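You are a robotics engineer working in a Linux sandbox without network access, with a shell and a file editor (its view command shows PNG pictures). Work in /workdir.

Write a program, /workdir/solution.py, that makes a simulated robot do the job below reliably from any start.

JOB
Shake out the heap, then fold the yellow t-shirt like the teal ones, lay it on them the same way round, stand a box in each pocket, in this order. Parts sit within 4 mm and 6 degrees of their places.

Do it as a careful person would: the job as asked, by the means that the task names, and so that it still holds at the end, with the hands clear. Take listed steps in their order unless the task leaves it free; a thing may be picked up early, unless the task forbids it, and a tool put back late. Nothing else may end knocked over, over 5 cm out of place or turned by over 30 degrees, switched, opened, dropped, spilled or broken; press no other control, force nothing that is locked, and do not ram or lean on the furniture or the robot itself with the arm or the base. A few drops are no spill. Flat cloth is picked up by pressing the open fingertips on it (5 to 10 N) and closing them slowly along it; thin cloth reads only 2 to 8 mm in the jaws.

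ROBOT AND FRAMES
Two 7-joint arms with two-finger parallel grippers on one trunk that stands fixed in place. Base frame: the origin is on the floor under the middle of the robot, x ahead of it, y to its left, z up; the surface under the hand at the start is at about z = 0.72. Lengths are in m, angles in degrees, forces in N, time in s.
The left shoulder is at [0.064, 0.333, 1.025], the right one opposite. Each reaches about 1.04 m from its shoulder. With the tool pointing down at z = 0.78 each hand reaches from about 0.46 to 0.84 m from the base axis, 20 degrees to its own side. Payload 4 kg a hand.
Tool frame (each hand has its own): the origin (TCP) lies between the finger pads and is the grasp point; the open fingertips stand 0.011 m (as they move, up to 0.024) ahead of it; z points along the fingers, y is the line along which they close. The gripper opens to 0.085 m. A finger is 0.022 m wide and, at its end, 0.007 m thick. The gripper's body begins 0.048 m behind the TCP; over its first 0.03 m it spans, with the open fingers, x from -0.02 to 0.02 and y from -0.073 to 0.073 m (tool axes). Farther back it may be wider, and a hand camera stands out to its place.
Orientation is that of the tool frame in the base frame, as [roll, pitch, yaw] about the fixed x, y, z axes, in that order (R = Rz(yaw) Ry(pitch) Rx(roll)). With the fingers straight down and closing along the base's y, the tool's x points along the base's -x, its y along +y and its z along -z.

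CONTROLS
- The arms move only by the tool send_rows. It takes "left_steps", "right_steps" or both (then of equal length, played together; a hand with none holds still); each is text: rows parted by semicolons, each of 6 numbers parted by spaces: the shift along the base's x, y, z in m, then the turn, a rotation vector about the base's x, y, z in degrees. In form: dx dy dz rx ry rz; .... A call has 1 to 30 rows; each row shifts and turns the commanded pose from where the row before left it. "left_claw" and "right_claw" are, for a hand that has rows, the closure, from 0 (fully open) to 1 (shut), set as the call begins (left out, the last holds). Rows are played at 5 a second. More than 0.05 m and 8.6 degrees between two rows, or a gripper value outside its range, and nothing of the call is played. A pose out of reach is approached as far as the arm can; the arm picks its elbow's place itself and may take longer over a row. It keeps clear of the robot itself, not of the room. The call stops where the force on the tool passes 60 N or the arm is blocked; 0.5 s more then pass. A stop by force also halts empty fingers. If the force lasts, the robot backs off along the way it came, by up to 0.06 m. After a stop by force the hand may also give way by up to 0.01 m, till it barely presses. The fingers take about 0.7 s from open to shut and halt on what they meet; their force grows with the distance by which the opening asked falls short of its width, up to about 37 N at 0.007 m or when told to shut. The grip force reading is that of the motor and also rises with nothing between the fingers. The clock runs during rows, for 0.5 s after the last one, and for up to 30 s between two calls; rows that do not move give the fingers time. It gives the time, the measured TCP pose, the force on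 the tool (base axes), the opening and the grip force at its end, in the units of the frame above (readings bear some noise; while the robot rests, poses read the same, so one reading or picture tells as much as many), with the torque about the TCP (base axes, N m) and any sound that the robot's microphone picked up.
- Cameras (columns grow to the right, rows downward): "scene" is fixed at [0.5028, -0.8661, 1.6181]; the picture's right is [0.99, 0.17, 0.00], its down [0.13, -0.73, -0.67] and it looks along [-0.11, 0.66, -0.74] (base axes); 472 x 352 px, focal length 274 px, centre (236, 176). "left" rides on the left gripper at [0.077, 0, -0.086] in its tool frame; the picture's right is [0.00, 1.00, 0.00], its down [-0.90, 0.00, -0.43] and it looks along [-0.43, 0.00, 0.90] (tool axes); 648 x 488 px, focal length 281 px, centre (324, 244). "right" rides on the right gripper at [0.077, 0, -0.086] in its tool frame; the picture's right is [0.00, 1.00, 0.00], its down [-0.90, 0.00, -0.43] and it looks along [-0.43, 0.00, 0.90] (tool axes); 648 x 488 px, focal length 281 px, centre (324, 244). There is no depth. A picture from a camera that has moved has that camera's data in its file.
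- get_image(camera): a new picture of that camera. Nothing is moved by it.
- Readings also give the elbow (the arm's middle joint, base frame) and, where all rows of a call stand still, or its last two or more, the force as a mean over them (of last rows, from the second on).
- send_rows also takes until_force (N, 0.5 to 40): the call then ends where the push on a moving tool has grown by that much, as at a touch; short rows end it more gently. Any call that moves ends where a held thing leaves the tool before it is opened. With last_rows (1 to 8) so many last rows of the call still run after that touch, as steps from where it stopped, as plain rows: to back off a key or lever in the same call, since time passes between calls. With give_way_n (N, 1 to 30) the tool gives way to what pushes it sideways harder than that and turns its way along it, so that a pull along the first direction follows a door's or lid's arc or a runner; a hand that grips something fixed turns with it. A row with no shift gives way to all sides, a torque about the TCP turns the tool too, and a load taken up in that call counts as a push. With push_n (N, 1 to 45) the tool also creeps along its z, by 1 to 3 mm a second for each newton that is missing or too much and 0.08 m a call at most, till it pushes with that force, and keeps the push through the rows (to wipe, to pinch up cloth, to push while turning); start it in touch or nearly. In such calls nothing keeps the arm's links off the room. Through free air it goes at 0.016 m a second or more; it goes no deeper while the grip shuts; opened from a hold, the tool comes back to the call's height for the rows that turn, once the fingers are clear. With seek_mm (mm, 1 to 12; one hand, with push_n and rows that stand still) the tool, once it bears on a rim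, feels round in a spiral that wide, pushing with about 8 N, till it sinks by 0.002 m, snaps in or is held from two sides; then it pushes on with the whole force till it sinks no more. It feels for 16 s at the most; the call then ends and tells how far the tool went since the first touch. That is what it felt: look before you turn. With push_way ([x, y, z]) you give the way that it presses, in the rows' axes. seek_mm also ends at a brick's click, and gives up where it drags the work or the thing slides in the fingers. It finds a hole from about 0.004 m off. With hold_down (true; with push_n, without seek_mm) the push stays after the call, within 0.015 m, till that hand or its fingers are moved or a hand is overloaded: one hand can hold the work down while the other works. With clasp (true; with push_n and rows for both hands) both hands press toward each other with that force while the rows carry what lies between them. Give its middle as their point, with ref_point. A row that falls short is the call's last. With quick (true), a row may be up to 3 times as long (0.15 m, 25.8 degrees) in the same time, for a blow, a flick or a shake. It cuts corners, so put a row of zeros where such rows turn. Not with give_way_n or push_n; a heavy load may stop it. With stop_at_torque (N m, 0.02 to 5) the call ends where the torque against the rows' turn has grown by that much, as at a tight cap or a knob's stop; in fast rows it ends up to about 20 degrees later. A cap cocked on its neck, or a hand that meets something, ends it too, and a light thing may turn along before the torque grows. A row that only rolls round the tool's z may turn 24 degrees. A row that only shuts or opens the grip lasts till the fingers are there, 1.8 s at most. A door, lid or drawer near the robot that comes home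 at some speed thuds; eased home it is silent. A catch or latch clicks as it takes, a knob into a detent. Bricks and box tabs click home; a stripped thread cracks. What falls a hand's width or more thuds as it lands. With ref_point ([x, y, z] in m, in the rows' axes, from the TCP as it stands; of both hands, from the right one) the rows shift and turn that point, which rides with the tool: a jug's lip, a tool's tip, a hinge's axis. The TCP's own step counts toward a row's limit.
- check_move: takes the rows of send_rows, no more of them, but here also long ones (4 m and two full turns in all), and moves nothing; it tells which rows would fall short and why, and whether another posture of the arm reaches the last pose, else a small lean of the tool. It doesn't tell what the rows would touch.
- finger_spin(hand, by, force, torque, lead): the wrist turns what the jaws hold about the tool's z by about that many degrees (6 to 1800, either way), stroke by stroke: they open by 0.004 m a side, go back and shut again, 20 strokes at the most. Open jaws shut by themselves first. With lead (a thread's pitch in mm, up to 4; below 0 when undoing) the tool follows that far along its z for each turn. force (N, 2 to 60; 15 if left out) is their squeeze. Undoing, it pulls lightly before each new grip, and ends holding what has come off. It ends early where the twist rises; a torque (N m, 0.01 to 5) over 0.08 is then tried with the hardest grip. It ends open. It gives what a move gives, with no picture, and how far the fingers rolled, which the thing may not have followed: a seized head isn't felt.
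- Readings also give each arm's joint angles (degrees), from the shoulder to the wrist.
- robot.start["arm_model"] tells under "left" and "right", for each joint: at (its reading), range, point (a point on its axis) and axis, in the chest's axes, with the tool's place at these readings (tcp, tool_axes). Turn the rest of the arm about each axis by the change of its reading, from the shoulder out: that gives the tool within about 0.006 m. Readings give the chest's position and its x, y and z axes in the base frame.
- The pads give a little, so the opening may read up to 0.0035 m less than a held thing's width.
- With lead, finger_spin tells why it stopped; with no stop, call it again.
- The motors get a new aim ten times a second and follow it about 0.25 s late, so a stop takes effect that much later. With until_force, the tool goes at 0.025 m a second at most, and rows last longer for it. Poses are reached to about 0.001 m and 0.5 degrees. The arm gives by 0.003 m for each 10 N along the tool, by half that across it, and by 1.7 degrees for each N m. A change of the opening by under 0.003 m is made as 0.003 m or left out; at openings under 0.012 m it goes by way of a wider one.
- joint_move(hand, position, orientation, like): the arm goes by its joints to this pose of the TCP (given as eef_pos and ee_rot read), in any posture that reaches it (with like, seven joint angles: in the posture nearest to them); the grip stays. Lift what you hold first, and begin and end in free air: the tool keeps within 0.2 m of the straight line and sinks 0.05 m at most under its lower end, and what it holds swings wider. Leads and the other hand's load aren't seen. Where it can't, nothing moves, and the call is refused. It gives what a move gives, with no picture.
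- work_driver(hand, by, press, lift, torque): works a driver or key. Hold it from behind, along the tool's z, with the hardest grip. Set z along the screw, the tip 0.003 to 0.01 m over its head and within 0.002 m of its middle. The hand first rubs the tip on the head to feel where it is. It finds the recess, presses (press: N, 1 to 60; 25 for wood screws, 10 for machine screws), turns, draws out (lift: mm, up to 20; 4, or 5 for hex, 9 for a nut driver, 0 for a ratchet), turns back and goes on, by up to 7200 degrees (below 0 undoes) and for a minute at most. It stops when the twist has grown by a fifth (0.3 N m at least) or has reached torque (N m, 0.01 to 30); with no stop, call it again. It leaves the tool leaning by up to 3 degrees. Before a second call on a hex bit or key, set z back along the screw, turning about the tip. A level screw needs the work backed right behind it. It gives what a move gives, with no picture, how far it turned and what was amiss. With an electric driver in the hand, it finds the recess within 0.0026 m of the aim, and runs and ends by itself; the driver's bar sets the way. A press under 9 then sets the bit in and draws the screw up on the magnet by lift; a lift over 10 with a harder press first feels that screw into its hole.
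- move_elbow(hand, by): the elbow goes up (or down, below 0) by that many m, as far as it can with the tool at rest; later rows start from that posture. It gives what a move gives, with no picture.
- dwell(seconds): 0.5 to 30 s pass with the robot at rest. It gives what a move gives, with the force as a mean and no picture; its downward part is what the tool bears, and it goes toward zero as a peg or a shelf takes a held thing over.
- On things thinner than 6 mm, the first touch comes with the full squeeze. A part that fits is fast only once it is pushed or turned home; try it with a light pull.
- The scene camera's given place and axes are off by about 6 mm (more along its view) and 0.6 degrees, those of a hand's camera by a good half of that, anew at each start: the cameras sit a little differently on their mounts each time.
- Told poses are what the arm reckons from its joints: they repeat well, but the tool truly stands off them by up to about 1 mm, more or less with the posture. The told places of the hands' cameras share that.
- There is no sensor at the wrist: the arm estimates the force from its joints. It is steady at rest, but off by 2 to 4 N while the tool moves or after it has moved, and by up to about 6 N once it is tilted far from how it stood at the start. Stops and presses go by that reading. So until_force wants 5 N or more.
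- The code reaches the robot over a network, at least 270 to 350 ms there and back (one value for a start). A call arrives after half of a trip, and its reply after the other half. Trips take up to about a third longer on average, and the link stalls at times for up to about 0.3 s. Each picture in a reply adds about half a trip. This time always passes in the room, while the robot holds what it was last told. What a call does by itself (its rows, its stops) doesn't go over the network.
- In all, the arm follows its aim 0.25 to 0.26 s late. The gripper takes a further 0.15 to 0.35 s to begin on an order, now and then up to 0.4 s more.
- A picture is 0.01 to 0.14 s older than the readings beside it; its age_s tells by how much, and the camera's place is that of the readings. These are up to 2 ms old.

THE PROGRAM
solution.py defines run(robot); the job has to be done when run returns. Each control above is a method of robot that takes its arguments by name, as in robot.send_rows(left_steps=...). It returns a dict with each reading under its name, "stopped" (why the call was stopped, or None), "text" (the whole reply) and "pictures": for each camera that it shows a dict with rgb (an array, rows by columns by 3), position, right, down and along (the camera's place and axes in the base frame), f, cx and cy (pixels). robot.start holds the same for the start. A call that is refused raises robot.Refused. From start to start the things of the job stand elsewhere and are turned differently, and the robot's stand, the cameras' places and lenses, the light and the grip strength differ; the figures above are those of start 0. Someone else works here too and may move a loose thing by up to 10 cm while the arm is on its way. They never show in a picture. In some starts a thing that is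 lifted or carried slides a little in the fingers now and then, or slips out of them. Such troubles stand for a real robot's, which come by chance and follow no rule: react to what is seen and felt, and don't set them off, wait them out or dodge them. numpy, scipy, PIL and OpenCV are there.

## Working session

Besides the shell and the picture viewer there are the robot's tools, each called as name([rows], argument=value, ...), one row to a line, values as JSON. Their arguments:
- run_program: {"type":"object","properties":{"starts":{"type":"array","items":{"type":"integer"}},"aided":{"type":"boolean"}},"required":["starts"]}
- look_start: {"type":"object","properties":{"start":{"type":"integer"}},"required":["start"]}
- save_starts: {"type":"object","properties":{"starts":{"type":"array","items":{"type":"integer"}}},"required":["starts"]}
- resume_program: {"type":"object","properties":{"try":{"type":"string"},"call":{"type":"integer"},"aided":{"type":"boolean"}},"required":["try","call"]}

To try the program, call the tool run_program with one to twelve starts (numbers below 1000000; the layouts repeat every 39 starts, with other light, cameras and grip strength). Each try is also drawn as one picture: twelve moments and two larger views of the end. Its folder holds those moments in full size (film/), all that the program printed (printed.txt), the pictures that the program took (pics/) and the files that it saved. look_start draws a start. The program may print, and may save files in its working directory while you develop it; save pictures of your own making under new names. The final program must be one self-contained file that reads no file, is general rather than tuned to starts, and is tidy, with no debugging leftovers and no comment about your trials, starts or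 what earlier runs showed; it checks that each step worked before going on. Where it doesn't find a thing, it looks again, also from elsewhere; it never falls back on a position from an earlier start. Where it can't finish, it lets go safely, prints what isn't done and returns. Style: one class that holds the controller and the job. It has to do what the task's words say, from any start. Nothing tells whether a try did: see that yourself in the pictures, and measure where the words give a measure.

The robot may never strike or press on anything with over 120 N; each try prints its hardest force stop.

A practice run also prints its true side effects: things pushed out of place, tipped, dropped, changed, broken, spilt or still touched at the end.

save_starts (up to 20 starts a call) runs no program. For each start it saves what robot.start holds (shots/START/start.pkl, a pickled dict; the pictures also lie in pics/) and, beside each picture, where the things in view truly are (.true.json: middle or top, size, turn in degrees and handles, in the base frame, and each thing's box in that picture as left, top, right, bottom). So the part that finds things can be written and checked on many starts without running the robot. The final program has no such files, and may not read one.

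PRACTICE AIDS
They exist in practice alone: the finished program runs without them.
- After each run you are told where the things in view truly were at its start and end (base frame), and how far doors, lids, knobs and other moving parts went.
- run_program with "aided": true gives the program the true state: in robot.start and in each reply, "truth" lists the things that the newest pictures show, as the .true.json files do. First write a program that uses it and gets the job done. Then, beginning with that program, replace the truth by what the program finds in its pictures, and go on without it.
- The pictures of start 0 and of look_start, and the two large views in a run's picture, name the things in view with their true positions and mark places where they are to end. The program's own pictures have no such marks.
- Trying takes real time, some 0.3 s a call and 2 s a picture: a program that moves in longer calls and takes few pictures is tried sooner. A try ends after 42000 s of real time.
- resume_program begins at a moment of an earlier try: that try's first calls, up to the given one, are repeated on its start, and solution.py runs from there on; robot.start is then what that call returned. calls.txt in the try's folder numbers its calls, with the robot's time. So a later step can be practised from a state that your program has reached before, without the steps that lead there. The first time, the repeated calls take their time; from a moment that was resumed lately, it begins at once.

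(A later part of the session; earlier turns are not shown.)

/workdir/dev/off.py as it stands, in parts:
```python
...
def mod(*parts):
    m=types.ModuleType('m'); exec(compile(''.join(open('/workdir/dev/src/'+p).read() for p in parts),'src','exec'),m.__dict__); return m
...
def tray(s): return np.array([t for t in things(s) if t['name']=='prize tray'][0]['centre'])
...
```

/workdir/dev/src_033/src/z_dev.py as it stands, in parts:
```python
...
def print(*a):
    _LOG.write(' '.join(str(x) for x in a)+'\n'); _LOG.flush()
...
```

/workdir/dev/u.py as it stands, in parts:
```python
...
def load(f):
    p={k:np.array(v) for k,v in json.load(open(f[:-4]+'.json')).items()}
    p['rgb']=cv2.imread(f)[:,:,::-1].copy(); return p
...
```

```bash
cd /workdir/dev; cat src/c_see.py; cat src/z_dev.py; for f in x5 x7 x8; do echo "--- $f"; cat src/$f.py; done; cat t11.py
```

```text
    # ------------------------------------------------------------------ measuring pockets and boxes

    @staticmethod
    def read(image, pixels):
        """A one-channel image's values at any array of pixels."""
        return ndimage.map_coordinates(image, [pixels[..., 1], pixels[..., 0]], order=1, mode="nearest")

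    @staticmethod
    def in_view(picture, pixels, rows=CLEAR_ROWS):
        return (pixels.min(-1) > 2) & (pixels[..., 0] < 2 * picture.cx - 3) & (pixels[..., 1] < rows)

    def edge_pixels(self, picture, points, along, inside):
        """Where points on edges appear, and the ways across these edges, away from inside."""
        pixels = self.project(picture, points)
        normals = (self.project(picture, points + 0.001 * along) - pixels)[..., ::-1] * [1, -1]
        normals *= np.sign(((pixels - self.project(picture, inside)) * normals).sum(-1, keepdims=True))
        return pixels, normals / (np.linalg.norm(normals, axis=-1, keepdims=True) + 1e-9)

    def fit_edges(self, pictures, shade, model, spread, reaches):
        """Changes a model, by about `spread` at most, till its edges lie where a shade of the pictures
        falls off. Returns the change, and the share of the edges that were found in their places."""
        change, share = np.zeros(len(spread)), 0.0
        for reach in reaches:
            steps, found = np.arange(-reach, reach + 0.1, 0.25), []
            for picture in pictures:
                pixels, normals, used = model(change, picture)
                values = self.read(getattr(picture, shade), pixels[:, None] + steps[:, None] * normals[:, None])
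                fall = -4 * ndimage.gaussian_filter1d(values, 2, order=1, mode="nearest")
                peak = np.argmax(fall * (1 - 0.5 * (steps / reach) ** 2), axis=1)
                found.append((pixels + steps[peak, None] * normals, normals, used, used & (fall.max(1) > 0.02)))

            def misses(c):
                return np.concatenate([((model(c, picture)[0] - pixels) * normals).sum(1)[clear]
                                       for picture, (pixels, normals, _, clear) in zip(pictures, found)])

            change = least_squares(lambda c: np.r_[misses(c), 0.5 * c / spread], change, x_scale=spread,
                                   loss="cauchy", f_scale=reach / 3, max_nfev=15).x
            share = (abs(misses(change)) < 1).sum() / max(sum(used.sum() for _, _, used, _ in found), 1)
        return change, share

    def pockets(self, block):
        """The middles of the pockets' floors. A block is x, y, z and yaw."""
        return block[:3] - POCKET_DEPTH * Z + POCKETS @ self.upright(block[3]).T

    @staticmethod
    def upright(yaw):
        return Rotation.from_euler("z", yaw, degrees=True).as_matrix()

    def rim_edges(self, picture, block):
        """The edges of the block's grey top. Beyond each lies a darker wall, or else a paler floor."""
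        axes = self.upright(block[3])
        outward = np.repeat([X, -X, Y, -Y], 5, axis=0)
        along = np.cross(Z, outward)
        ring = outward / 2 + along * np.tile(np.linspace(-0.36, 0.36, 5), 4)[:, None]
        points = block[:3] + np.vstack([*(POCKETS[:, None] + ring * POCKET), BLOCK_MIDDLE + ring * BLOCK]) @ axes.T
        beyond = np.vstack([-outward] * len(POCKETS) + [outward]) @ axes.T
        wall = ((picture.position - points) * beyond).sum(1, keepdims=True) / (picture.position[2] - block[2])
        pixels, normals = self.edge_pixels(picture, points, np.cross(Z, beyond), points - 0.01 * beyond * np.sign(wall))
        hidden = sum(self.read(picture.orange, pixels + step * normals) for step in (-4, 0, 4)) > 0
        return pixels, normals, self.in_view(picture, pixels) & ~hidden & (abs(wall[:, 0] - 0.035) > 0.045)

    def refit_block(self, pictures, block, spread, reaches):
        change, share = self.fit_edges(pictures, "brightness", lambda c, p: self.rim_edges(p, block + c),
                                       np.array([spread, spread, 0.0005, 300 * spread]), reaches)
        return block + change, share

    def find_block(self, picture, near, yaw):
        """The block's rough place: where its pockets are pale, or hold boxes, and all round them is dark."""
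        points, colour = self.top_view(picture, self.at(near, POCKET_RIM), 0.25)
        pale = np.minimum(ndimage.uniform_filter(colour[..., 0], 4), 0.9)

        def beside(image, offset):
            return np.roll(image, -np.round(offset[:2] / 0.002).astype(int), (0, 1))

        options = []
        for turned in yaw + np.arange(-15, 16, 3.0):
            axes = self.upright(turned)
            hole = np.min([pale - (beside(pale, d) + beside(pale, -d)) / 2 for d in (axes * (POCKET / 2 + 0.009)).T[:2]], 0)
            score = np.sum([np.minimum(beside(hole, middle), 0.25) for middle in POCKETS @ axes.T], 0)
            score = ndimage.uniform_filter(score, 5)
            options.append((score.max(), np.r_[points.reshape(-1, 3)[score.argmax()], turned]))
        score, block = max(options, key=lambda option: option[0])
        return block if score > 0.8 else None

    def box_edges(self, picture, centre, axes, rows=CLEAR_ROWS):
        """Points on the edges of a box, or of many, and which of them lie on its outline."""
        sides = np.array([np.roll([0, a, b], k) for k in range(3) for a in (1, -1) for b in (1, -1)]).repeat(5, 0)
        along = 1.0 - abs(sides)
        points = (sides / 2 + along * np.tile(np.linspace(-0.4, 0.4, 5), 12)[:, None]) * (BOX - 2 * BOX_ROUNDING)
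        centre, turned = centre[..., None, :], np.swapaxes(axes, -1, -2)
        facing = ((picture.position - centre) @ axes * sides > BOX / 2).sum(-1)
        points = centre + points @ turned
        pixels, normals = self.edge_pixels(picture, points, along @ turned, centre)
        pixels += normals * BOX_ROUNDING * picture.f / ((points - picture.position) @ picture.along)[..., None]
        sunk = (points - self.block[:3]) @ self.upright(self.block[3]) - BLOCK_MIDDLE
        sunk = (abs(sunk) < BLOCK / 2)[..., :2].all(-1) & (sunk[..., 2] < 0.003)
        return pixels, normals, (facing == 1) & ~sunk & self.in_view(picture, pixels, rows)

    def refit_box(self, pictures, box, spread, reaches=(6, 4, 2, 2), rows=CLEAR_ROWS):
        """The box moved onto its outline in the pictures; spread is in m and degrees, in its own axes."""
        def moved(change):
            return (box.centre + box.axes @ change[:3],
                    box.axes @ Rotation.from_rotvec(change[3:], degrees=True).as_matrix())

        change, share = self.fit_edges(pictures, "unprinted", lambda c, p: self.box_edges(p, *moved(c), rows),
                                       np.array(spread, float), reaches)
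        centre, axes = moved(change)
        return SimpleNamespace(centre=centre, axes=axes, share=share)

    def resting(self, yaws, tilts=(90,)):
        """The axes of a box that stands, or is tipped onto its back or its side, at each yaw."""
        rests = Rotation.from_rotvec([0 * X] + [tilt * way for tilt in tilts for way in (X, Y)], degrees=True).as_matrix()
        return np.array([self.upright(yaw) @ rest for rest in rests for yaw in yaws])

    def find_box(self, pictures, foot):
        """The box whose outline fits the pictures best near a point on the surface, or None.
        On the block it may hang in a pocket at any slant."""
        ticks = np.arange(-0.021, 0.022, 0.003)
        lifts, tilts = ((0, -0.012), (90, 25, -25, 55, -55)) if foot[2] == POCKET_RIM else ((0.002,), (90,))
        places = foot + np.stack(np.meshgrid(ticks, ticks, lifts), -1).reshape(-1, 3)
        masks = [ndimage.gaussian_filter(picture.orange, 1) for picture in pictures]
        guesses = []
        for axes in self.resting(range(0, 180, 12), tilts):
            centres, score = places + abs(axes[2]) @ BOX / 2 * Z, 0
            for picture, mask in zip(pictures, masks):
                pixels, normals, used = self.box_edges(picture, centres, axes)
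                step = 2 * self.read(mask, pixels - 3 * normals) - self.read(mask, pixels + 3 * normals)
                score = score + (step * used).sum(1) / np.maximum(used.sum(1), 20)
            guesses.append((score.max(), SimpleNamespace(centre=centres[score.argmax()], axes=axes)))
        guesses.sort(key=lambda guess: -guess[0])
        box = max((self.refit_box(pictures, guess, [0.005] * 3 + [6] * 3) for _, guess in guesses[:5]),
                  key=lambda box: box.share)
        if self.top_sign(pictures, box) < (0 if box.axes[2, 2] < 0.7 else -0.5):
            box.axes = box.axes * [1, -1, -1]
        return box if box.share > 0.5 else None

    def top_sign(self, pictures, box):
        """Above zero where the print is the right way up: the stack of wafers on a broad face
        narrows upward, and the barcode on a narrow face is at the bottom."""
        marks = {0: [(0, u, v) for u in (-0.005, 0, 0.005) for v in (-0.022, -0.019)],
                 1: [(u, 0, v) for u, v in ((-0.01, -0.007), (-0.01, -0.004), (0.01, -0.007), (0.01, -0.004),
                                            (-0.003, 0.012), (0.003, 0.012))]}
        signs = []
        for picture in pictures:
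            view = self.unit(picture.position - box.centre) @ box.axes
            k = int(abs(view[1]) > abs(view[0]))
            face = np.array(marks[k]) + np.sign(view[k]) * BOX[k] / 2 * np.eye(3)[k]
            pale, plain = (self.read(picture.redness, self.project(picture, box.centre + face * flip @ box.axes.T)).mean()
                           for flip in ([1, 1, 1], [1, 1, -1]))
            signs.append((plain - pale) / (plain + pale + 0.1) * (abs(view[k]) > 0.3))
        return np.mean(signs)

    def orange(self, pictures, points):
        """Which points are orange in every picture that shows them, glare aside, and in half of them at least."""
        shown, red, other = np.zeros((3,) + points.shape[:-1])
        for picture in pictures:
            pixels = self.project(picture, points)
            inside, orange = self.in_view(picture, pixels), self.read(picture.orange, pixels) > 0.5
            shown += inside
            red += inside & orange
            other += inside & ~orange & (self.read(picture.glare, pixels) < 0.5)
        return (shown > 1) & (2 * red >= shown) & (other == 0)

import time
_LOG=open('log.txt','w')
def print(*a):
    _LOG.write(' '.join(str(x) for x in a)+'\n'); _LOG.flush()
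KEYS={(-0.047, 0.536): 0, (0.01, 0.445): 1, (0.2, 0.506): 2, (0.042, 0.401): 3, (0.012, 0.524): 4, (0.072, 0.533): 5, (-0.071, 0.522): 6, (-0.01, 0.455): 7, (0.005, 0.472): 8, (0.039, 0.489): 9, (0.009, 0.47): 10, (0.063, 0.451): 11, (0.074, 0.523): 12, (0.065, 0.47): 13, (-0.041, 0.434): 14, (0.039, 0.44): 15, (-0.017, 0.471): 16, (0.019, 0.491): 17, (-0.008, 0.472): 18, (0.05, 0.449): 19, (0.041, 0.488): 20, (-0.079, 0.208): 21, (-0.003, 0.499): 22, (0.087, 0.497): 23, (0.002, 0.47): 24, (0.026, 0.421): 25, (-0.032, 0.334): 26, (0.015, 0.464): 27, (0.08, 0.499): 28, (0.066, 0.458): 29, (-0.003, 0.545): 30, (-0.051, 0.468): 31, (0.115, 0.452): 32, (0.021, 0.519): 33, (0.071, 0.527): 34, (0.058, 0.494): 35, (0.021, 0.497): 36, (-0.029, 0.523): 37, (0.0, 0.448): 38}
class Spy:
    def __init__(s,r): s.r=r; s.start=r.start; s.Refused=r.Refused; s.n=0; s.cloth=True; s.truth=r.start.get('truth')
    def __getattr__(s,k):
        def f(**a):
            s.n+=1; o=getattr(s.r,k)(**a)
            if k=='get_image':
                s.truth=o.get('truth'); T=[t for t in s.truth or [] if t['name'].startswith('yellow')]
                T and s.cloth and print('  #%d pic'%s.n,a['camera'],'open',T[0]['lies_open'],'top',T[0]['top_z'],'mid',T[0]['centre'],'size',np.linalg.norm(np.diff(np.array(T[0]['corners'])[:3,:2],axis=0),axis=1).round(3),'neck',T[0]['neck'],*([T[0]['corners']] if T[0]['top_z']>.78 and T[0]['lies_open']>.22 else []))
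            else:
                odd=[q[:60] for q in o if 'out of reach' in q or 'short' in q]
                if odd or o['stopped'] and 'as was asked' not in o['stopped']: print('  #%d !!'%s.n,odd,(o['stopped'] or '')[:90],*[np.round(o[h+'_joint angles']).astype(int).tolist() for h in HANDS])
            return o
        return f
class Dev(Job):
    def fill_pockets(s): s.robot.cloth=False; Job.fill_pockets(s); s.robot.cloth=True
    def peek(s,c='left'): print('  #%d peek'%(s.robot.n+1)); s.robot.get_image(camera=c)
    def note(s,tag):
        o=s.now; print('#%d t=%.0f'%(s.robot.n,o['time']),tag,*['| %s %s F%s gap %.4f j%s'%(h[0],np.round(s.pose(h)*[1e3,1e3,1e3,1,1,1]).astype(int).tolist(),np.round(o[h+'_wrist_force']).astype(int).tolist(),o[h+'_finger_gap'],np.round(o[h+'_joint angles'][2::2]+o[h+'_joint angles'][5:6]).astype(int).tolist()) for h in HANDS if o[h+'_finger_gap']<0.075])
    def held(s,prior,box,grasp):
        import pickle
        T=[t for t in s.robot.truth or [] if t['name']=='wafer cube box']; q=min(T,key=lambda q:np.linalg.norm(q['centre']-box.centre)) if T else None
        s.dump=getattr(s,'dump',[])+[dict(n=s.robot.n,prior=prior,box=box,grasp=SimpleNamespace(**vars(grasp)),pose=s.pose('right'),true=q,mount=s.mount['right'],block=s.block)]; pickle.dump(s.dump,open('held.pkl','wb'))
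        R=s.frame(s.pose('right')[3:])
        s.note(f"held {((box.centre-prior.centre)@R*1e3).round(1)} {Rotation.from_matrix(R.T@box.axes@prior.axes.T@R).as_rotvec(degrees=True).round(0)} {box.share:.2f} "+(f"err {((box.centre-q['centre'])@R*1e3).round(1)} tilt {np.degrees(np.arccos(box.axes[2,2])):.0f}/{q['tilt']}" if q else ''))
    def report(s,box,cost,grasp,goal):
        T=[t for t in s.robot.truth or [] if t['name']=='wafer cube box']; e=''
        if T: q=min(T,key=lambda q:np.linalg.norm(q['centre']-box.centre)); e='err %s yaw %d truetilt %d'%(((box.centre-q['centre'])*1e3).round(1),s.wrap(s.azimuth(box.axes[:,0])-q['yaw'],180),q['tilt'])
        print('box',box.centre.round(3),'tilt %d share %.2f'%(np.degrees(np.arccos(box.axes[2,2])),box.share),e,'cost %.0f'%cost,*([] if goal is None else [goal.pocket,round(grasp.width,3),*[np.round(s.as_pose(*s.tool_for(b,grasp))*[1e3,1e3,1e3,1,1,1]).astype(int).tolist() for b in (box,goal)]]))
def which(o): return min(KEYS.items(),key=lambda kv:abs(kv[0][0]-o['left_eef_pos'][1])+abs(kv[0][1]-o['right_eef_pos'][0]))[1]
def resumed(robot,tx,ty,**v):
    j=Dev(Spy(robot)); j.v=v; j.collar=X; j.pile=np.array([tx+0.052,ty+0.003,PILE_TOP]); front=j.pile[0]-0.255
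    j.near=float(np.clip(0.31,front+0.005,front+0.04)); j.area=np.array([j.near+.22,np.clip(0.2,j.pile[1]+0.41,j.pile[1]+0.45),TABLE]); return j
--- x5
def run(robot):
    j=resumed(robot,.46,-.38,spin_z=.005,half=(.035,.014,.008,.022,.03,.008,.125),lay=(.04,.006,.012,.02,.008,.012))
    try:
        shirt=j.see_shirt(); frame=j.rectangle(shirt,X); frame.origin=frame.origin-frame.length/2*frame.up
        shirt,hem=j.fold_half(shirt,frame); packet=j.rectangle(shirt,-frame.up); j.note(f"packet {packet}")
        j.lay_on_pile(*j.turn_round(packet),hem)
    except j.Failed as e: print('FAILED',e); j.let_go()
--- x7
H=[(-.008,.125,0),(-.018,.075,.012),(-.018,.125,0),(-.008,.075,.012)]
L=[(.013,30,.008,0,0),(.013,30,0,.025,0),(.009,12,.004,.008,.022)]
W=[0,.010,.015,.010,.015,.010,.015,0,.010,.015,.010,.015]
ORDER=[0,1,2,3,4,21,8,6,32,11,14,24]
def run(robot):
    j=Dev(Spy(robot)); k=ORDER.index(which(robot.start)); print('real',time.time())
    j.v=dict(turns=8,rounds=1,tol=.035,shoulders=k in (3,4,6,10),sweep=W[k],half=H[k%4],lay=L[k%3]); print(j.v)
    try: j.survey(); j.calibrate_cameras(); j.fold_and_lay()
    except j.Failed as e: print('FAILED',e)
    j.note('end'); print('real',time.time())
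--- x8
H=[(.013,.018,.045,.003,0),(.013,.018,.045,.003,.012)]
L=[(.013,30,.008,.045,.012),(.015,30,.005,.05,.02),(.013,18,.006,.045,.012)]
ORDER=[5,7,9,12,13,16,26,31,11,2,21,27]
def run(robot):
    j=Dev(Spy(robot)); k=(ORDER+[which(robot.start)]).index(which(robot.start)); print('real',time.time())
    j.v=dict(turns=6,rounds=1,half=H[k%2],lay=L[k%3]); print(j.v)
    try:
        j.survey(); j.calibrate_cameras()
        try: j.fold_and_lay()
        except j.Failed as e: print('FAILED',e); j.stand({h:j.parked(h) for h in HANDS})
        print('real',time.time()); j.fill_pockets(); print('BOXES'); j.check_pile(.012); print('DONE')
    except j.Failed as e: print('FAILED',e)
    j.note('end'); print('real',time.time())
from fake import *
import json,time
m=mod('a_core.py','b_cloth.py','c_see.py','d_boxes.py')
X,Y,Z=np.eye(3); rng=np.random.default_rng(int(sys.argv[1]))
for it in range(int(sys.argv[2])):
    s=int(rng.choice([31,7,2,11,21,13,24,32,0,5]))
    r=Fake(s); J=m.Job(r); r.J=J; t=tray(s); J.note=lambda *a:0
    J.collar=X; J.pile=np.array([t[0]+.057,t[1],m.PILE_TOP]); J.block=J.first_block=np.r_[J.pile[0]-.22,J.pile[1],m.POCKET_RIM,-90]
    seated=np.array([1,1,1,1,0],bool); ground=J.ground(seated); kind=rng.choice([0,1,1,2]); yaw=rng.uniform(0,360)
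    axes=J.resting([yaw])[kind]; ext=abs(axes)@m.BOX/2
    c=np.array([t[0]+rng.uniform(-.2,.2),min(t[1]+rng.uniform(-.36,-.12),t[1]-.126-ext[1]),.722+ext[2]])
    box=NS(centre=c,axes=axes); out=f'{s} kind {kind} {((c-t)*100).round()[:2]} yaw {yaw:.0f}:'
    for n in range(4):
        h=J.height_map(box,np.zeros(ground.shape[:2],bool),ground); t0=time.time()
        cost,grasp,goal=J.plan_box(box,h,seated)
        P=[np.round(J.as_pose(*J.tool_for(b,grasp))*[1e3,1e3,1e3,1,1,1]).astype(int).tolist() for b in (box,goal)]
        out+=f' | {cost:.0f} w{grasp.width*1e3:.0f} {P[0][3:]}>{((goal.centre-t)*100).round()[:2]}{P[1][3:]}'
        if goal.pocket is not None or cost>600: break
        box=NS(centre=goal.centre,axes=goal.axes)
    print(out,'t%.1f'%(time.time()-t0),'' if goal.pocket is not None and cost<600 else 'XXXX')
```

```bash
cd /workdir/dev; head -c 29900 src/b_cloth.py
```

```text
    # ------------------------------------------------------------------ looking about

    def look(self, target, offset, yaw=180, hand="right"):
        """A picture of the target by a hand's camera, from about that offset and at about that yaw.
        No two looks are from quite the same place, so that glare never hides a thing for long."""
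        offset = offset + np.r_[self.chance.uniform(-0.02, 0.02, 2), 0]
        grids = np.meshgrid(np.arange(30, 331, 15.0), np.arange(-45, 46, 5.0), np.arange(-60, 46, 5.0), [0, 0.04, 0.08, 0.14])
        *angles, drawn = (g.ravel() for g in grids)
        angles = np.transpose(angles)
        axes = self.frame(angles)
        camera = target + offset + drawn[:, None] * self.unit(self.at(SHOULDER[hand] + 0.45 * X - target, 0) + 1e-6)
        ray = ((target - camera)[:, None] @ axes)[:, 0]
        down, across = np.degrees(np.arctan2(ray[:, :2], ray[:, 2:])).T
        tcp = camera - axes @ CAMERA
        cost = (10 * self.strain(hand, tcp, axes) + abs(down + 8) + 0.4 * abs(across) + 300 * drawn
                + 0.15 * abs(angles[:, 0] - yaw) + 0.2 * np.hypot(angles[:, 1], angles[:, 2])
                + 0.3 * self.rearing(hand, tcp, axes) + self.crowding(hand, tcp, axes, self.pose(OTHER[hand])))
        self.stand({hand: np.c_[tcp, angles][np.argmin(cost)]})
        return self.picture(hand)

    def find_pile(self, near, distance):
        """Finds the teal pile's middle, and the way that its collars point, away from the print."""
        for shift in (0 * X, 0.12 * X, -0.1 * X, 0.22 * Y, -0.22 * Y):
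            self.stand({"right": self.view_pose("right", near + shift, distance, 6)})
            pile = self.patch(self.picture("right"), self.is_teal, self.at(near, PILE_TOP - 0.008), half=0.7, least=0.02)
            if pile and pile.whole:
                badge = pile.points[pile.colour[:, 0] > pile.colour[:, 1]]
                pile = self.rectangle(pile, pile.centre - badge.mean(0) if len(badge) > 30 else X)
                self.pile, self.collar = self.at(pile.origin, PILE_TOP), pile.up
                self.note(f"pile {self.pile.round(3)} {self.azimuth(pile.up):.1f} {pile.length:.3f} {pile.width:.3f}")
                return
        raise self.Failed("the teal pile is not to be seen")

    def survey(self):
        """Finds the pile, and from it the clear table on its left where the shirt is worked."""
        ahead = np.array([0.54, SHOULDER["right"][1], TABLE])
        self.swing_to("left", self.view_pose("left", ahead * [1, -1, 1], 0.6))
        self.swing_to("right", self.view_pose("right", ahead, 0.6, 6))
        self.find_pile(ahead, 0.6)
        front = self.pile[0] - 0.255
        self.near = float(np.clip(0.31, front + 0.005, front + 0.04))
        self.area = np.array([self.near + 0.22, np.clip(0.15, self.pile[1] + 0.4, self.pile[1] + 0.45), TABLE])

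    def parked(self, hand):
        if hand == "right":
            return self.view_pose(hand, self.pile, 0.42, 6)
        place = np.array([0.42, self.area[1] + 0.42, 1.05])
        return self.plan(hand, [(place, -Z)], self.azimuth(place - SHOULDER[hand]) + 90)[0]

    def make_way(self):
        """Takes the right arm to where the left one can reach over the tray."""
        self.stand({"right": self.view_pose("right", self.pile - [0.06, 0.32, 0], 0.42, 6)})

    def see_shirt(self, level=0.003, near=None):
        """The shirt from above, with its edges taken to lie at that level over the table.
        Looks where it should be, then round about, and centres it."""
        spots = [self.area + shift for shift in (0 * X, 0.15 * X + 0.25 * Y, -0.1 * X + 0.25 * Y, -0.45 * Y)]
        if near is not None:
            spots.insert(0, self.at(near, TABLE))
        for _ in range(8):
            spot = spots.pop(0)
            hand = "left" if spot[1] > self.pile[1] + 0.2 else "right"
            self.stand({hand: self.view_pose(hand, spot, 0.58), OTHER[hand]: self.parked(OTHER[hand])})
            shirt = self.patch(self.picture(hand), self.is_yellow, spot + level * Z, half=0.7)
            if shirt and shirt.whole and np.linalg.norm(shirt.centre - spot) < 0.16:
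                return shirt
            if shirt:
                spots.insert(0, self.at(shirt.centre, TABLE))
            if not spots:
                break
        raise self.Failed("the yellow shirt is not to be seen")

    # ------------------------------------------------------------------ handling cloth

    def pinch(self, plans, inward, opening=0.035, level=TABLE, thickness=0):
        """Presses the open fingertips on the cloth at each plan's first pose and shuts them, and again
        farther in where they catch nothing, or less than the thickness of all its layers.
        Over the tray, where the cloth may lie at any height, the hand feels its way down."""
        hands = list(plans)
        for attempt in range(3):
            poses, openings = {}, dict.fromkeys(hands, opening)
            for h in hands:
                poses[h] = plans[h][0] + np.r_[0.006 * attempt * inward[h], 0, 0, 0]
                poses[h][2] = level + 0.0015 - 0.0008 * attempt + self.finger_drop(self.frame(poses[h][3:]), opening)
            if attempt:
                self.jaws(openings)
            if min(abs(pose[1] - self.pile[1]) for pose in poses.values()) < 0.14:
                self.go({h: [self.raised(poses[h], 0.11)] for h in hands}, openings)
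                self.move({h: [poses[h]] for h in hands}, step=0.005, until_force=7)
            else:
                above = {h: np.clip((self.pose(h) - poses[h])[2], 0.02, 0.08) for h in hands}
                self.go({h: [self.raised(poses[h], z) for z in (above[h], 0.01, 0.003, 0)] for h in hands}, openings)
            self.note("press")
            self.jaws(dict.fromkeys(hands, 0))
            self.move({h: [self.shifted(h, 0.012 * Z)] for h in hands}, rest=1)
            self.note("pinched")
            hands = [h for h in hands if not self.holds(h) or attempt == 0 and self.gap(h) < thickness]
            if not hands:
                return
        raise self.Failed("the fingers did not catch the cloth")

    def holds(self, hand):
        return 0.0011 < self.gap(hand) < 0.028

    def carry(self, ways, **options):
        self.go(ways, **options)
        if not all(self.holds(h) for h in ways):
            raise self.Failed("the cloth slipped from the fingers")

    def release(self, strokes, rise=0.004, clear=0.12):
        """Opens, strokes each edge down the given way, and rises."""
        self.jaws(dict.fromkeys(strokes, 0.03))
        self.go({h: [self.eased(h, stroke + z * Z) for z in (rise, clear / 2, clear)] for h, stroke in strokes.items()},
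                step=0.03)

    def shake(self, hands):
        """Flicks what hangs from the hands up and down, and lets it come to rest."""
        rows = np.outer([1, 0, -1, 0] * 2 + [0] * 3, FLICK)
        if self.send(dict.fromkeys(hands, rows), quick=True) or not all(self.holds(h) for h in hands):
            raise self.Failed("the cloth slipped from the fingers")

    def stretch(self):
        """Draws the hands apart till the cloth between them is taut."""
        self.move({h: [self.shifted(h, 0.03 * SIDE[h] * Y)] for h in HANDS}, step=0.005, until_force=5)
        self.note("stretch")
        self.carry({h: [self.shifted(h, -0.003 * SIDE[h] * Y)] for h in HANDS})

    def hang_and_drag(self, tip):
        """Lifts the shirt by one tip with the left hand, shakes it, and draws it out leftward along the table."""
        grasp = self.at(tip.place + 0.022 * tip.inward, TABLE)
        line = [(-0.23, 1.23), (-0.20, 1.15), (0.15, 0.80), (0.225, TABLE + 0.015)]
        points = [(grasp, -Z), (self.at(0.75 * grasp + 0.25 * self.area, 1.05), -Z), (self.at(self.area - 0.04 * X, 1.33), -Z)]
        points += [(self.at(self.area + y * Y, z), -Z) for y, z in line]
        plan = self.plan("left", points, self.azimuth(tip.inward) + 90, slack=45)
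        if grasp[1] < self.pile[1] + 0.2:
            self.make_way()
        self.pinch({"left": plan}, {"left": tip.inward})
        self.carry({"left": [plan[1], plan[2] - FLICK]})
        self.shake(["left"])
        self.shaken = True
        self.carry({"left": plan[3:]}, step=0.04)
        self.release({"left": 0.01 * Y})

    def hang(self, grasps, height):
        """Lifts the shirt by two (place, inward) grasps at the table's near side, stretches it and shakes it."""
        grasps = dict(zip(HANDS, sorted(grasps, key=lambda grasp: -grasp[0][1])))
        left, right = (grasps[h][0] for h in HANDS)
        span = np.linalg.norm(left - right) - 0.01
        turn = np.clip(90 - self.azimuth(left - right), -60, 60)
        line = [((left + right)[0] / 4 + self.near / 2, 0.65 * height), (self.near - 0.02 + FLICK[0], height + FLICK[2])]
        plans = {}
        for h in HANDS:
            points = [(np.array([x, self.area[1] + SIDE[h] * span / 2, TABLE + z]), -Z, turn) for x, z in line]
            plans[h] = self.plan(h, [(self.at(grasps[h][0], TABLE), -Z)] + points, -turn, slack=30, camera=SIDE[h] * Y)
        self.pinch(plans, {h: grasps[h][1] for h in HANDS})
        self.carry({h: [plans[h][1], plans[h][2] - FLICK] for h in HANDS})
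        self.stretch()
        self.shake(HANDS)
        self.note("hanging")

    def lay(self, line, step=0.04):
        """Takes both hands along a line of (x from the near side, height over the table)."""
        self.carry({h: [self.fit(h, np.array([self.near + x, self.fingertips(h)[1], TABLE + z]), -Z, self.pose(h)[3])[0]
                        for x, z in line] for h in HANDS}, step=step)

    # ------------------------------------------------------------------ shaking out

    def best_tip(self, shirt, hem, face_up, last):
        """The tip to lift the shirt by: the hem's corner on the wearer's left if that can be told. Else, of the
        first heap, a far corner that sticks out, and later one that has hung lowest and so is a single layer."""
        def merit(tip):
            beyond_reach = 0.01 * max(self.fit("left", self.at(tip.place, TABLE), -Z, 180)[1] - 45, 0)
            if hem:
                return tip.place @ ((-hem.across if face_up else hem.across) - hem.up) - beyond_reach
            sharp = 0.0004 * (80 - max(tip.angle, 80))
            if self.shaken:
                return sharp - tip.place @ (Y if last == "drag" else X) + self.chance.uniform(0, 0.05) - beyond_reach
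            return sharp + np.linalg.norm(tip.place - shirt.centre) + 0.12 * tip.place[0]

        return max(self.tips(shirt), key=merit)

    def tips(self, shirt):
        sharp = self.corners(shirt)
        return sharp if len(sharp) > 1 else self.corners(shirt, bluntest=179)

    def lay_by_ends(self, shirt, way):
        """Hangs the shirt by its outermost tip one way and by the tip opposite that, which should be the
        sleeves, and lays it down away from the robot. The hands back up as they land, so that the collar,
        which hangs over, comes to lie outward."""
        tips = self.tips(shirt)
        first = max(tips, key=lambda t: t.place @ way)
        second = max(tips, key=lambda t: np.linalg.norm(t.place - first.place) - 0.27 * way[1] * t.place[0])
        self.hang([(t.place + 0.02 * t.inward, t.inward) for t in (first, second)], 0.40)
        self.lay([(-0.06, 0.33), (0.17, 0.11), (0.24, 0.09)])
        self.lay([(0.24, 0.085), (0.235, 0.06), (0.205, 0.012), (0.25, 0.012)], step=0.025)
        self.release(dict.fromkeys(HANDS, 0 * X))

    def lay_by_hem(self, hem):
        """Hangs the shirt by the hem's corners, so that any tuck falls out, and lays it down toward the robot."""
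        inward = [self.unit(self.unit(hem.origin - end) + hem.up) for end in hem.ends]
        self.hang([(end + 0.026 * way, way) for end, way in zip(hem.ends, inward)], 0.47)
        self.lay([(0.37, 0.47), (0.4, 0.42), (0.1, 0.06), (0.035, 0.012)])
        self.release(dict.fromkeys(HANDS, -0.025 * X))

    def flat_frame(self, shirt, hem, neck):
        """The shirt's frame if its body lies open and square from the hem to the collar, else None."""
        up = self.unit(neck.origin - hem.origin) if neck else hem.up
        frame = SimpleNamespace(origin=hem.origin, up=up, across=np.cross(Z, up))
        lack = max(BODY_LENGTH + np.interp(abs(u), *NECK_LINE.T) - self.end(shirt, frame, 1, u, 0.005)
                   for u in np.linspace(-0.12, 0.12, 9))
        self.note(f"flat lack={lack:.3f} bent={up @ hem.across:.3f}")
        square = hem.missing < 0.02 and hem.skew < 0.1 and abs(up @ hem.across) < 0.07
        return frame if square and lack < 0.018 and self.body_cover(shirt, hem) > 0.94 else None

    def shake_out(self):
        """Works the shirt till it lies flat on its face, collar away. Returns it, and its frame."""
        done = ["", ""]
        for _ in range(self.v.get("turns", 24)):
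            shirt = self.see_shirt()
            hem = self.find_hem(shirt)
            neck = self.find_neck(shirt) if hem else None
            is_open = hem and self.body_cover(shirt, hem) > 0.88
            face_up = is_open and self.print_share(shirt, hem, 0.15, 0.35) > 0.02
            promising = self.shaken and hem and hem.up[0] > 0.8 and not face_up
            drawn_out = done[-1] == "drag" and np.ptp(shirt.outline[:, 1]) > 0.38
            self.note(f"state {done[2:]} area={shirt.area:.3f} up={face_up} " + (f"neck={neck.rough:.4f} " if neck else "") + (f"miss={hem.missing:.3f} skew={hem.skew:.2f} cover={self.body_cover(shirt, hem):.3f} reach={self.local(shirt.outline, hem)[0].min():.3f} {self.local(shirt.outline, hem)[0].max():.3f}" if hem else ""))
            try:
                if promising and is_open and (frame := self.flat_frame(shirt, hem, neck)):
                    return shirt, frame
                if promising and done[-2:] != ["hem", "hem"]:
                    done.append("hem")
                    self.lay_by_hem(hem)
                elif drawn_out or done[-2:] == ["drag", "ends"] and not hem and shirt.area > 0.06:
                    done.append("ends")
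                    self.lay_by_ends(shirt, Y if done[-2] == "drag" else -X)
                else:
                    done.append("drag")
                    self.hang_and_drag(self.best_tip(shirt, hem, face_up, done[-2]))
            except self.Failed as trouble:
                print(trouble)
                self.let_go()
                done.append("failed")
        raise self.Failed("the shirt would not lie flat")

    def let_go(self):
        """Lowers whatever cloth is still held onto the clear table, opens and rises."""
        holding = [h for h in HANDS if self.holds(h)]
        empty = [h for h in HANDS if h not in holding]
        if empty:
            self.move({h: [self.eased(h, 0.05 * Z), self.parked(h)] for h in empty})
        if holding:
            middle = np.mean([self.fingertips(h) for h in holding], axis=0)
            if middle[2] > TABLE + 0.08:
                shift = self.at(self.area - middle, 0)
                self.move({h: [self.eased(h, shift), self.eased(h, shift + (TABLE + 0.08 - middle[2]) * Z)]
                           for h in holding})
            self.jaws(dict.fromkeys(holding, 0.04))
            self.move({h: [self.eased(h, 0.12 * Z)] for h in holding})

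    # ------------------------------------------------------------------ folding

    def arc(self, grasp, landing, height, lean, side_lean=0 * X):
        """Fingertip points that turn a flap over from grasp to landing."""
        back = self.unit(self.at(grasp - landing, 0))
        points = []
        for share in np.linspace(0, 1, 9):
            place = grasp + (landing - grasp) * (1 - np.cos(np.pi * share)) / 2 + height * np.sin(np.pi * share) * Z
            points.append((place, self.unit(self.slant(back, lean * share) + side_lean)))
        return points

    def edge(self, shirt, frame, side, v, band=0.012):
        """How far the outline reaches to one side at the height v."""
        us, vs = self.local(shirt.outline, frame)
        there = abs(vs - v) < band
        if not there.any():
            raise self.Failed("the shirt is not where it was")
        return (side * us[there]).max()

    def end(self, shirt, frame, sign, u, band=0.012):
        """The height v to which the outline reaches toward the collar (sign 1) or the other way (-1), at u."""
        return sign * self.edge(shirt, SimpleNamespace(origin=frame.origin, up=frame.across, across=frame.up), sign, u, band)

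    def middle(self, shirt, frame, v):
        return (self.edge(shirt, frame, 1, v) - self.edge(shirt, frame, -1, v)) / 2

    def profile(self, shirt, frame):
        us, vs = self.local(shirt.outline, frame)
        ticks = np.arange(vs.min() + 0.02, vs.max() - 0.01, 0.045)
        self.note(f"v {vs.min():.3f} {vs.max():.3f} u+ {[int(1000 * self.edge(shirt, frame, 1, v)) for v in ticks]} u- {[int(1000 * self.edge(shirt, frame, -1, v)) for v in ticks]}")

    def fold_side(self, shirt, frame, side):
        """Turns one side over by its hem corner and its sleeve. Returns the shirt as it then lies, and its
        frame taken anew from the crease."""
        outward = side * frame.across
        us, vs = self.local(shirt.outline, frame)
        sleeve = min(vs[np.argmax(side * us + 0.35 * vs - 9 * (vs < 0.22))] - 0.008, 0.35)
        arcs = []
        for v, line, lands in ((sleeve, FOLD_LINE + 0.002, 0.018 - 0.002 * side), (0.028, FOLD_LINE + 0.007, 0.012)):
            u = self.edge(shirt, frame, side, v, 0.004) - 0.014
            base = self.at(frame.origin + v * frame.up, TABLE)
            arcs.append(self.arc(base + u * outward, base + (2 * line - u + 0.012) * outward + lands * Z,
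                                 0.75 * (u - line), 45))
        far, near = HANDS[::side]
        plans = {}
        for h, points in ((far, arcs[0]), (near, arcs[1])) * 2:
            plans[h] = self.plan(h, points, self.azimuth(outward), 60, camera=X, flip=True, rivals=plans.get(OTHER[h]))
        self.go({far: [self.eased(far, 0.2 * Z, plans[far][0])] * 2,
                 near: [self.eased(near, shift, plans[near][0]) for shift in (0.07 * Z - 0.16 * outward, 0.02 * Z)]})
        self.pinch(plans, dict.fromkeys(HANDS, -outward))
        self.carry({h: plan[1:] for h, plan in plans.items()})
        self.release(dict.fromkeys(HANDS, -0.025 * outward), clear=0.05)
        self.go({far: [self.eased(far, 0.2 * (Z + side * Y))]})
        shirt = self.see_shirt(0.008, frame.origin + 0.21 * frame.up)
        self.profile(shirt, frame)
        crease = self.fit_line(np.array([frame.origin + v * frame.up + self.edge(shirt, frame, side, v) * outward
                                         for v in np.arange(0.03, 0.38, 0.03)]))
        if crease.rough > 0.012 or abs((crease.middle - frame.origin) @ outward - FOLD_LINE) > 0.035:
            raise self.Failed("the side did not fold straight")
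        across = np.cross(Z, crease.way)
        frame = SimpleNamespace(origin=crease.middle - side * FOLD_LINE * across, up=crease.way, across=across)
        frame.origin += self.end(shirt, frame, -1, 0, 0.03) * frame.up
        return shirt, frame

    def fold_half(self, shirt, frame):
        """Turns the collar end over onto the hem, a little short of it, so that the hem bears the collar."""
        short, low, stroke, rise, smooth = self.v["half"]
        plans = {}
        for h in HANDS:
            u, hem_u = (self.middle(shirt, frame, v) + out * SIDE[h] for v, out in ((0.34, 0.068), (0.04, 0.072)))
            grasp = frame.origin + u * frame.across + (self.end(shirt, frame, 1, u, 0.003) - 0.014) * frame.up
            landing = frame.origin + hem_u * frame.across + (0.0315 + short) * frame.up
            points = self.arc(self.at(grasp, TABLE), self.at(landing, TABLE + low), 0.125, 20, -0.12 * SIDE[h] * Y)
            plans[h] = self.plan(h, points, self.azimuth(frame.up), slack=45, camera=SIDE[h] * Y, flip=True)
        self.pinch(plans, dict.fromkeys(HANDS, -frame.up), level=TABLE + 0.001)
        self.carry({h: plan[1:] for h, plan in plans.items()})
        self.note("half")
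        self.release(dict.fromkeys(HANDS, -stroke * frame.up), rise=rise)
        shirt = self.see_shirt(0.013, frame.origin + 0.11 * frame.up)
        self.profile(shirt, frame)
        if smooth:
            self.smooth_collar(frame.origin + self.middle(shirt, frame, 0.06) * frame.across, -frame.up, smooth)
            shirt = self.see_shirt(0.013, shirt.centre)
        return self.packet(shirt, -frame.up, slack=0.003)

    def smooth_collar(self, edge, outward, height):
        """Strokes a collar that has curled back out over the edge of the folded shirt."""
        hand = "left" if edge[1] > 0 else "right"
        line = ((-0.06, 0.08), (-0.06, 0.012), (-0.03, 0.003), (0.035, 0), (0.045, 0.08))
        points = [(self.at(edge + x * outward, TABLE + height + z), -Z) for x, z in line]
        self.stand({OTHER[hand]: self.parked(OTHER[hand])})
        self.go({hand: self.plan(hand, points, self.azimuth(outward) + 90)}, {hand: 0.06}, step=0.025)

    def rectangle(self, patch, up):
        """The smallest rectangle round a patch, as a frame at its middle that points about the way of up."""
        middle, sizes, angle = cv2.minAreaRect(patch.outline[:, :2].astype(np.float32))
        quarters = round((self.azimuth(up) - angle) / 90)
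        up = self.way(angle + 90 * quarters)
        return SimpleNamespace(origin=self.at(middle, patch.centre[2]), up=up, across=np.cross(Z, up),
                               length=sizes[quarters % 2], width=sizes[1 - quarters % 2], filled=patch.area / np.prod(sizes))

    def packet(self, shirt, up, slack=0):
        """The frame of the folded shirt. It has to be square and of the pile's size, give or take some slack,
        with its print on top and in the middle, and the collar spread out above that."""
        packet = self.rectangle(shirt, up)
        badge = self.find_badge(shirt, packet)
        if badge is None:
            raise self.Failed("the shirt's front does not lie smooth on top")
        packet.crease, packet.shoulders = self.end(shirt, packet, -1, badge[0], 0.03), badge[1] + BADGE_TO_SHOULDER
        packet.hem = packet.crease + BADGE_TO_HEM - (badge[1] - packet.crease)
        room = min(self.end(shirt, packet, 1, badge[0] + u) for u in (0.05, -0.05)) - packet.shoulders
        self.note(f"packet {packet.origin.round(3)} {self.azimuth(packet.up):.0f} L={packet.length:.3f} W={packet.width:.3f} filled={packet.filled:.2f} u={badge[0]:.3f} d={badge[1] - packet.crease:.3f} room={room:.3f}")
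        if abs([packet.length, packet.width] - FOLDED).max() > 0.018 + slack or packet.filled < 0.9 - 3 * slack:
            raise self.Failed("the folded shirt is not square and of the pile's size")
        if abs(badge[0]) > 0.018 + slack or not -0.008 - slack < room < 0.04:
            raise self.Failed("the collar does not lie as it should")
        return packet

    # ------------------------------------------------------------------ laying the shirt on the pile

    def turn_round(self, packet):
        """Presses the open fingertips on the folded shirt and turns it on the table till it lies as the
        teal ones do, where both hands reach it well."""
        turn = self.wrap(self.azimuth(self.collar) - self.azimuth(packet.up))
        start = self.at(packet.origin, TABLE)
        end = np.array([self.near + 0.13, np.clip(0, self.pile[1] + 0.33, self.area[1]), TABLE])
        hand = "left" if start[1] > 0 else "right"
        options = []
        for way in (turn, turn - 360 * np.sign(turn)):
            for yaw in range(0, 360, 15):
                poses = [np.r_[start + (end - start) * share, yaw + way * share, 0, 0] for share in np.linspace(0, 1, 7)]
                poses = np.array([self.unwound(hand, pose) for pose in poses])
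                roll = self.posture(hand, poses[:, :3], self.frame(poses[:, 3:]))[2]
                options.append((abs(way) + abs(roll).max() + 999 * (abs(np.diff(poses[:, 3])).max() > 90), poses))
        poses = min(options, key=lambda option: option[0])[1]
        poses[:, 2] += self.finger_drop(self.frame(poses[0, 3:]), MAX_OPENING) + 0.005
        self.stand({OTHER[hand]: self.parked(OTHER[hand]), hand: self.raised(poses[0], 0.1)})
        self.go({hand: [self.raised(poses[0], 0.025), poses[0]]}, step=0.02)
        self.note(f"spin {self.now[hand + '_wrist_force']}")
        self.go({hand: poses[1:]})
        self.go({hand: [self.eased(hand, 0.12 * Z)]})
        return self.see_shirt(0.013, end)

    def lay_on_pile(self, shirt):
        """Lifts the folded shirt by both shoulders, all layers together, and lays it out over the pile
        from its crease. The fingers lean outward as they land, so that the edge is not tucked under."""
        packet = self.packet(shirt, self.collar, slack=0.005)
        self.find_pile(self.pile, 0.42)
        low, lean, extra, stroke, rise = self.v["lay"]
        turn = self.wrap(self.azimuth(self.collar) - self.azimuth(packet.up))
        if abs(turn) > 30:
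            raise self.Failed("the shirt did not turn round")
        middle = self.middle(shirt, packet, 0.04)
        edges = {h: min(self.end(shirt, packet, 1, middle + 0.067 * SIDE[h], 0.006), packet.hem + 0.003) for h in HANDS}
        opening = max(max(edges.values()) - packet.shoulders, 0.008) + 0.04
        plans = {}
        for h in HANDS:
            u, splay = 0.067 * SIDE[h], -0.12 * SIDE[h] * Y
            v = edges[h] + 0.002 - opening / 2
            hang = v - opening / 2 - packet.crease
            grasp = self.at(packet.origin + (middle + u) * packet.across + v * packet.up, TABLE)
            foot = self.pile - packet.length / 2 * self.collar + (u - 0.002) * np.cross(Z, self.collar)
            points = [(grasp, splay - Z), (grasp - 0.3 * hang * packet.up + 0.6 * hang * Z, splay - Z),
                      (self.at(grasp - 0.6 * hang * packet.up, PILE_TOP + hang + 0.06), splay - Z)]
            end = hang + extra
            for x, z, share in ((0, hang + 0.06, 0), (0, hang + 0.012, 0), (0.5 * hang, 0.78 * hang, 0.5),
                                (end - 0.012, 0.052, 1), (end - 0.012, 0.028, 1), (end - 0.006, low, 1), (end, low, 1)):
                points.append((foot + x * self.collar + z * Z, splay + self.slant(self.collar, lean * share), turn))
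            plans[h] = self.plan(h, points, self.azimuth(packet.up), slack=30, camera=SIDE[h] * Y)
        self.pinch(plans, dict.fromkeys(HANDS, -packet.up), opening, level=TABLE + 0.002, thickness=0.0045)
        self.carry({h: plans[h][1:4] for h in HANDS}, step=0.035, rest=4)
        self.carry({h: plans[h][4:7] for h in HANDS}, step=0.025)
        self.carry({h: plans[h][7:] for h in HANDS}, step=0.015)
        self.note("laid")
        self.peek()
        self.release(dict.fromkeys(HANDS, stroke * self.collar), rise=rise)
        self.peek()
        self.peek("right")

    def check_pile(self, slack):
        """The shirt has to lie neatly folded on the teal ones, edge over edge and the same way round."""
        self.stand({h: self.parked(h) for h in HANDS})
        picture = self.picture("right")
        shirt = self.patch(picture, self.is_yellow, self.pile + 0.013 * Z, half=0.4)
        if shirt is None or self.patch(picture, self.is_teal, self.pile, half=0.3):
            raise self.Failed("the shirt does not cover the pile")
        us, vs = self.local(shirt.outline, SimpleNamespace(origin=self.pile, up=self.collar, across=np.cross(Z, self.collar)))
        off = np.array([vs.max(), -vs.min(), us.max(), -us.min()]) - np.repeat(FOLDED, 2) / 2
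        self.note(f"on pile {(off * 1e3).round()}")
        self.show()
        turn = self.wrap(self.azimuth(self.packet(shirt, self.collar, slack).up) - self.azimuth(self.collar))
        if abs(off).max() > 0.016 + slack or abs(turn) > 1500 * slack:
            raise self.Failed("the shirt does not lie square on the pile")

    def fold_and_lay(self):
        """Shakes the shirt out, folds it and lays it on the pile. Begins again if that comes out untidy."""
        for _ in range(self.v.get("rounds", 5)):
            shirt, frame = self.shake_out()
            try:
                self.profile(shirt, frame)
                for side in (1, -1):
                    shirt, frame = self.fold_side(shirt, frame, side)
                self.lay_on_pile(self.turn_round(self.fold_half(shirt, frame)))
                self.check_pile(slack=0.005)
                return
            except self.Failed as trouble:
                print(trouble)
                self.let_go()
        raise self.Failed("the shirt could not be folded and laid neatly")

    def show(self):
        self.go({"left": [self.fit("left", self.pile + [0, 0.24, 0.06], self.slant(-Y, 63), 90)[0]]})
        self.picture("left")
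        self.go({"left": [self.parked("left")]})
```

```bash
cd /workdir/dev; tail -c +29901 src/b_cloth.py
```

```text
(no output)
```

```bash
cd /workdir/dev; cat > t12.py <<'E'
from fake import *
import json,time,glob
m=mod('a_core.py','b_cloth.py','c_see.py','d_boxes.py')
X,Y,Z=np.eye(3)
for s in range(39):
    f=glob.glob(f'/workdir/shots/{s}/**/*scene*.true.json',recursive=True)[0]
    T=json.load(open(f)); T=T['things'] if isinstance(T,dict) and 'things' in T else T
    t=tray(s)
    print(s,np.round(t[:2],2),[( (np.round((np.array(q['centre'])-t)*100)[:2]).astype(int).tolist(),int(q['yaw']),int(q['tilt'])) for q in T if q['name']=='wafer cube box' and q['tilt']>20])
E
python3 t12.py | grep "(" ; cat fake.py | head -40
```

```text
5 [ 0.56 -0.28] [([16, -29], 21, 90)]
7 [ 0.46 -0.38] [([-2, -30], -170, 90)]
10 [ 0.56 -0.28] [([14, -30], 159, 90)]
12 [ 0.51 -0.23] [([-3, -30], -26, 90)]
13 [ 0.46 -0.23] [([-20, -29], -21, 90)]
18 [ 0.56 -0.28] [([-1, -30], -13, 90)]
21 [ 0.46 -0.58] [([-15, -30], -3, 90)]
24 [ 0.56 -0.38] [([-15, -30], 178, 90), ([-2, -30], 177, 90)]
30 [ 0.46 -0.33] [([-3, -30], 0, 90)]
34 [ 0.51 -0.23] [([-13, -30], 20, 90)]
from off import *
import pickle
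from scipy.spatial.transform import Rotation as Rot
class Fake:
    class Refused(Exception): pass
    def __init__(s,n): s.start={k:v for k,v in pickle.load(open(f'/workdir/shots/{n}/start.pkl','rb')).items() if k!='pictures'}; s.o=dict(s.start); s.o['stopped']=None; s.bad=[]; s.rows=0; s.tag=''
    def joint_move(s,hand,position,orientation,like):
        s.o[hand+'_eef_pos']=position; s.o[hand+'_ee_rot']=orientation; return dict(s.o)
    def get_image(s,camera): return {'pictures':{camera:None}}
    def send_rows(s,**a):
        for h in('left','right'):
            if h+'_steps' not in a: continue
            R=Rot.from_euler('xyz',s.o[h+'_ee_rot'],degrees=True); p=np.array(s.o[h+'_eef_pos']); rows=np.array([[float(v) for v in r.split()] for r in a[h+'_steps'].split(';')])
            assert len(rows)<=30
            if 'until_force' in a: rows=rows[:2]
            for r in rows:
                k=3 if a.get('quick') else 1
                assert np.linalg.norm(r[:3])<=0.05*k and np.linalg.norm(r[3:])<=8.6*k,r
                p=p+r[:3]; R=Rot.from_rotvec(r[3:],degrees=True)*R
                d,b,ro=s.J.posture(h,p,R.as_matrix())
                if d>0.728 or d<0.245 or b>118 or abs(ro)>172: s.bad.append((s.tag,h,np.round(p,2).tolist(),round(float(d),3),int(b),int(ro)))
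            s.o[h+'_eef_pos']=p; s.o[h+'_ee_rot']=R.as_euler('xyz',degrees=True)
            if h+'_claw' in a: s.o[h+'_finger_gap']=max(0.003,0.085*(1-a[h+'_claw']))
        s.rows+=len(rows); s.o['time']=s.rows*0.2
        return dict(s.o)
def shape(J,poly,o,up):
    ac=np.cross([0,0,1.],up); P=np.array([o+u*ac+v*up for u,v in poly]); out=J.resampled(np.vstack([np.linspace(a,b,60) for a,b in zip(P,np.roll(P,-1,0))]),0.002)
    return NS(outline=out,points=out,centre=out.mean(0)),NS(origin=o,up=up,across=ac,ends=[o+0.16*ac,o-0.16*ac])
```

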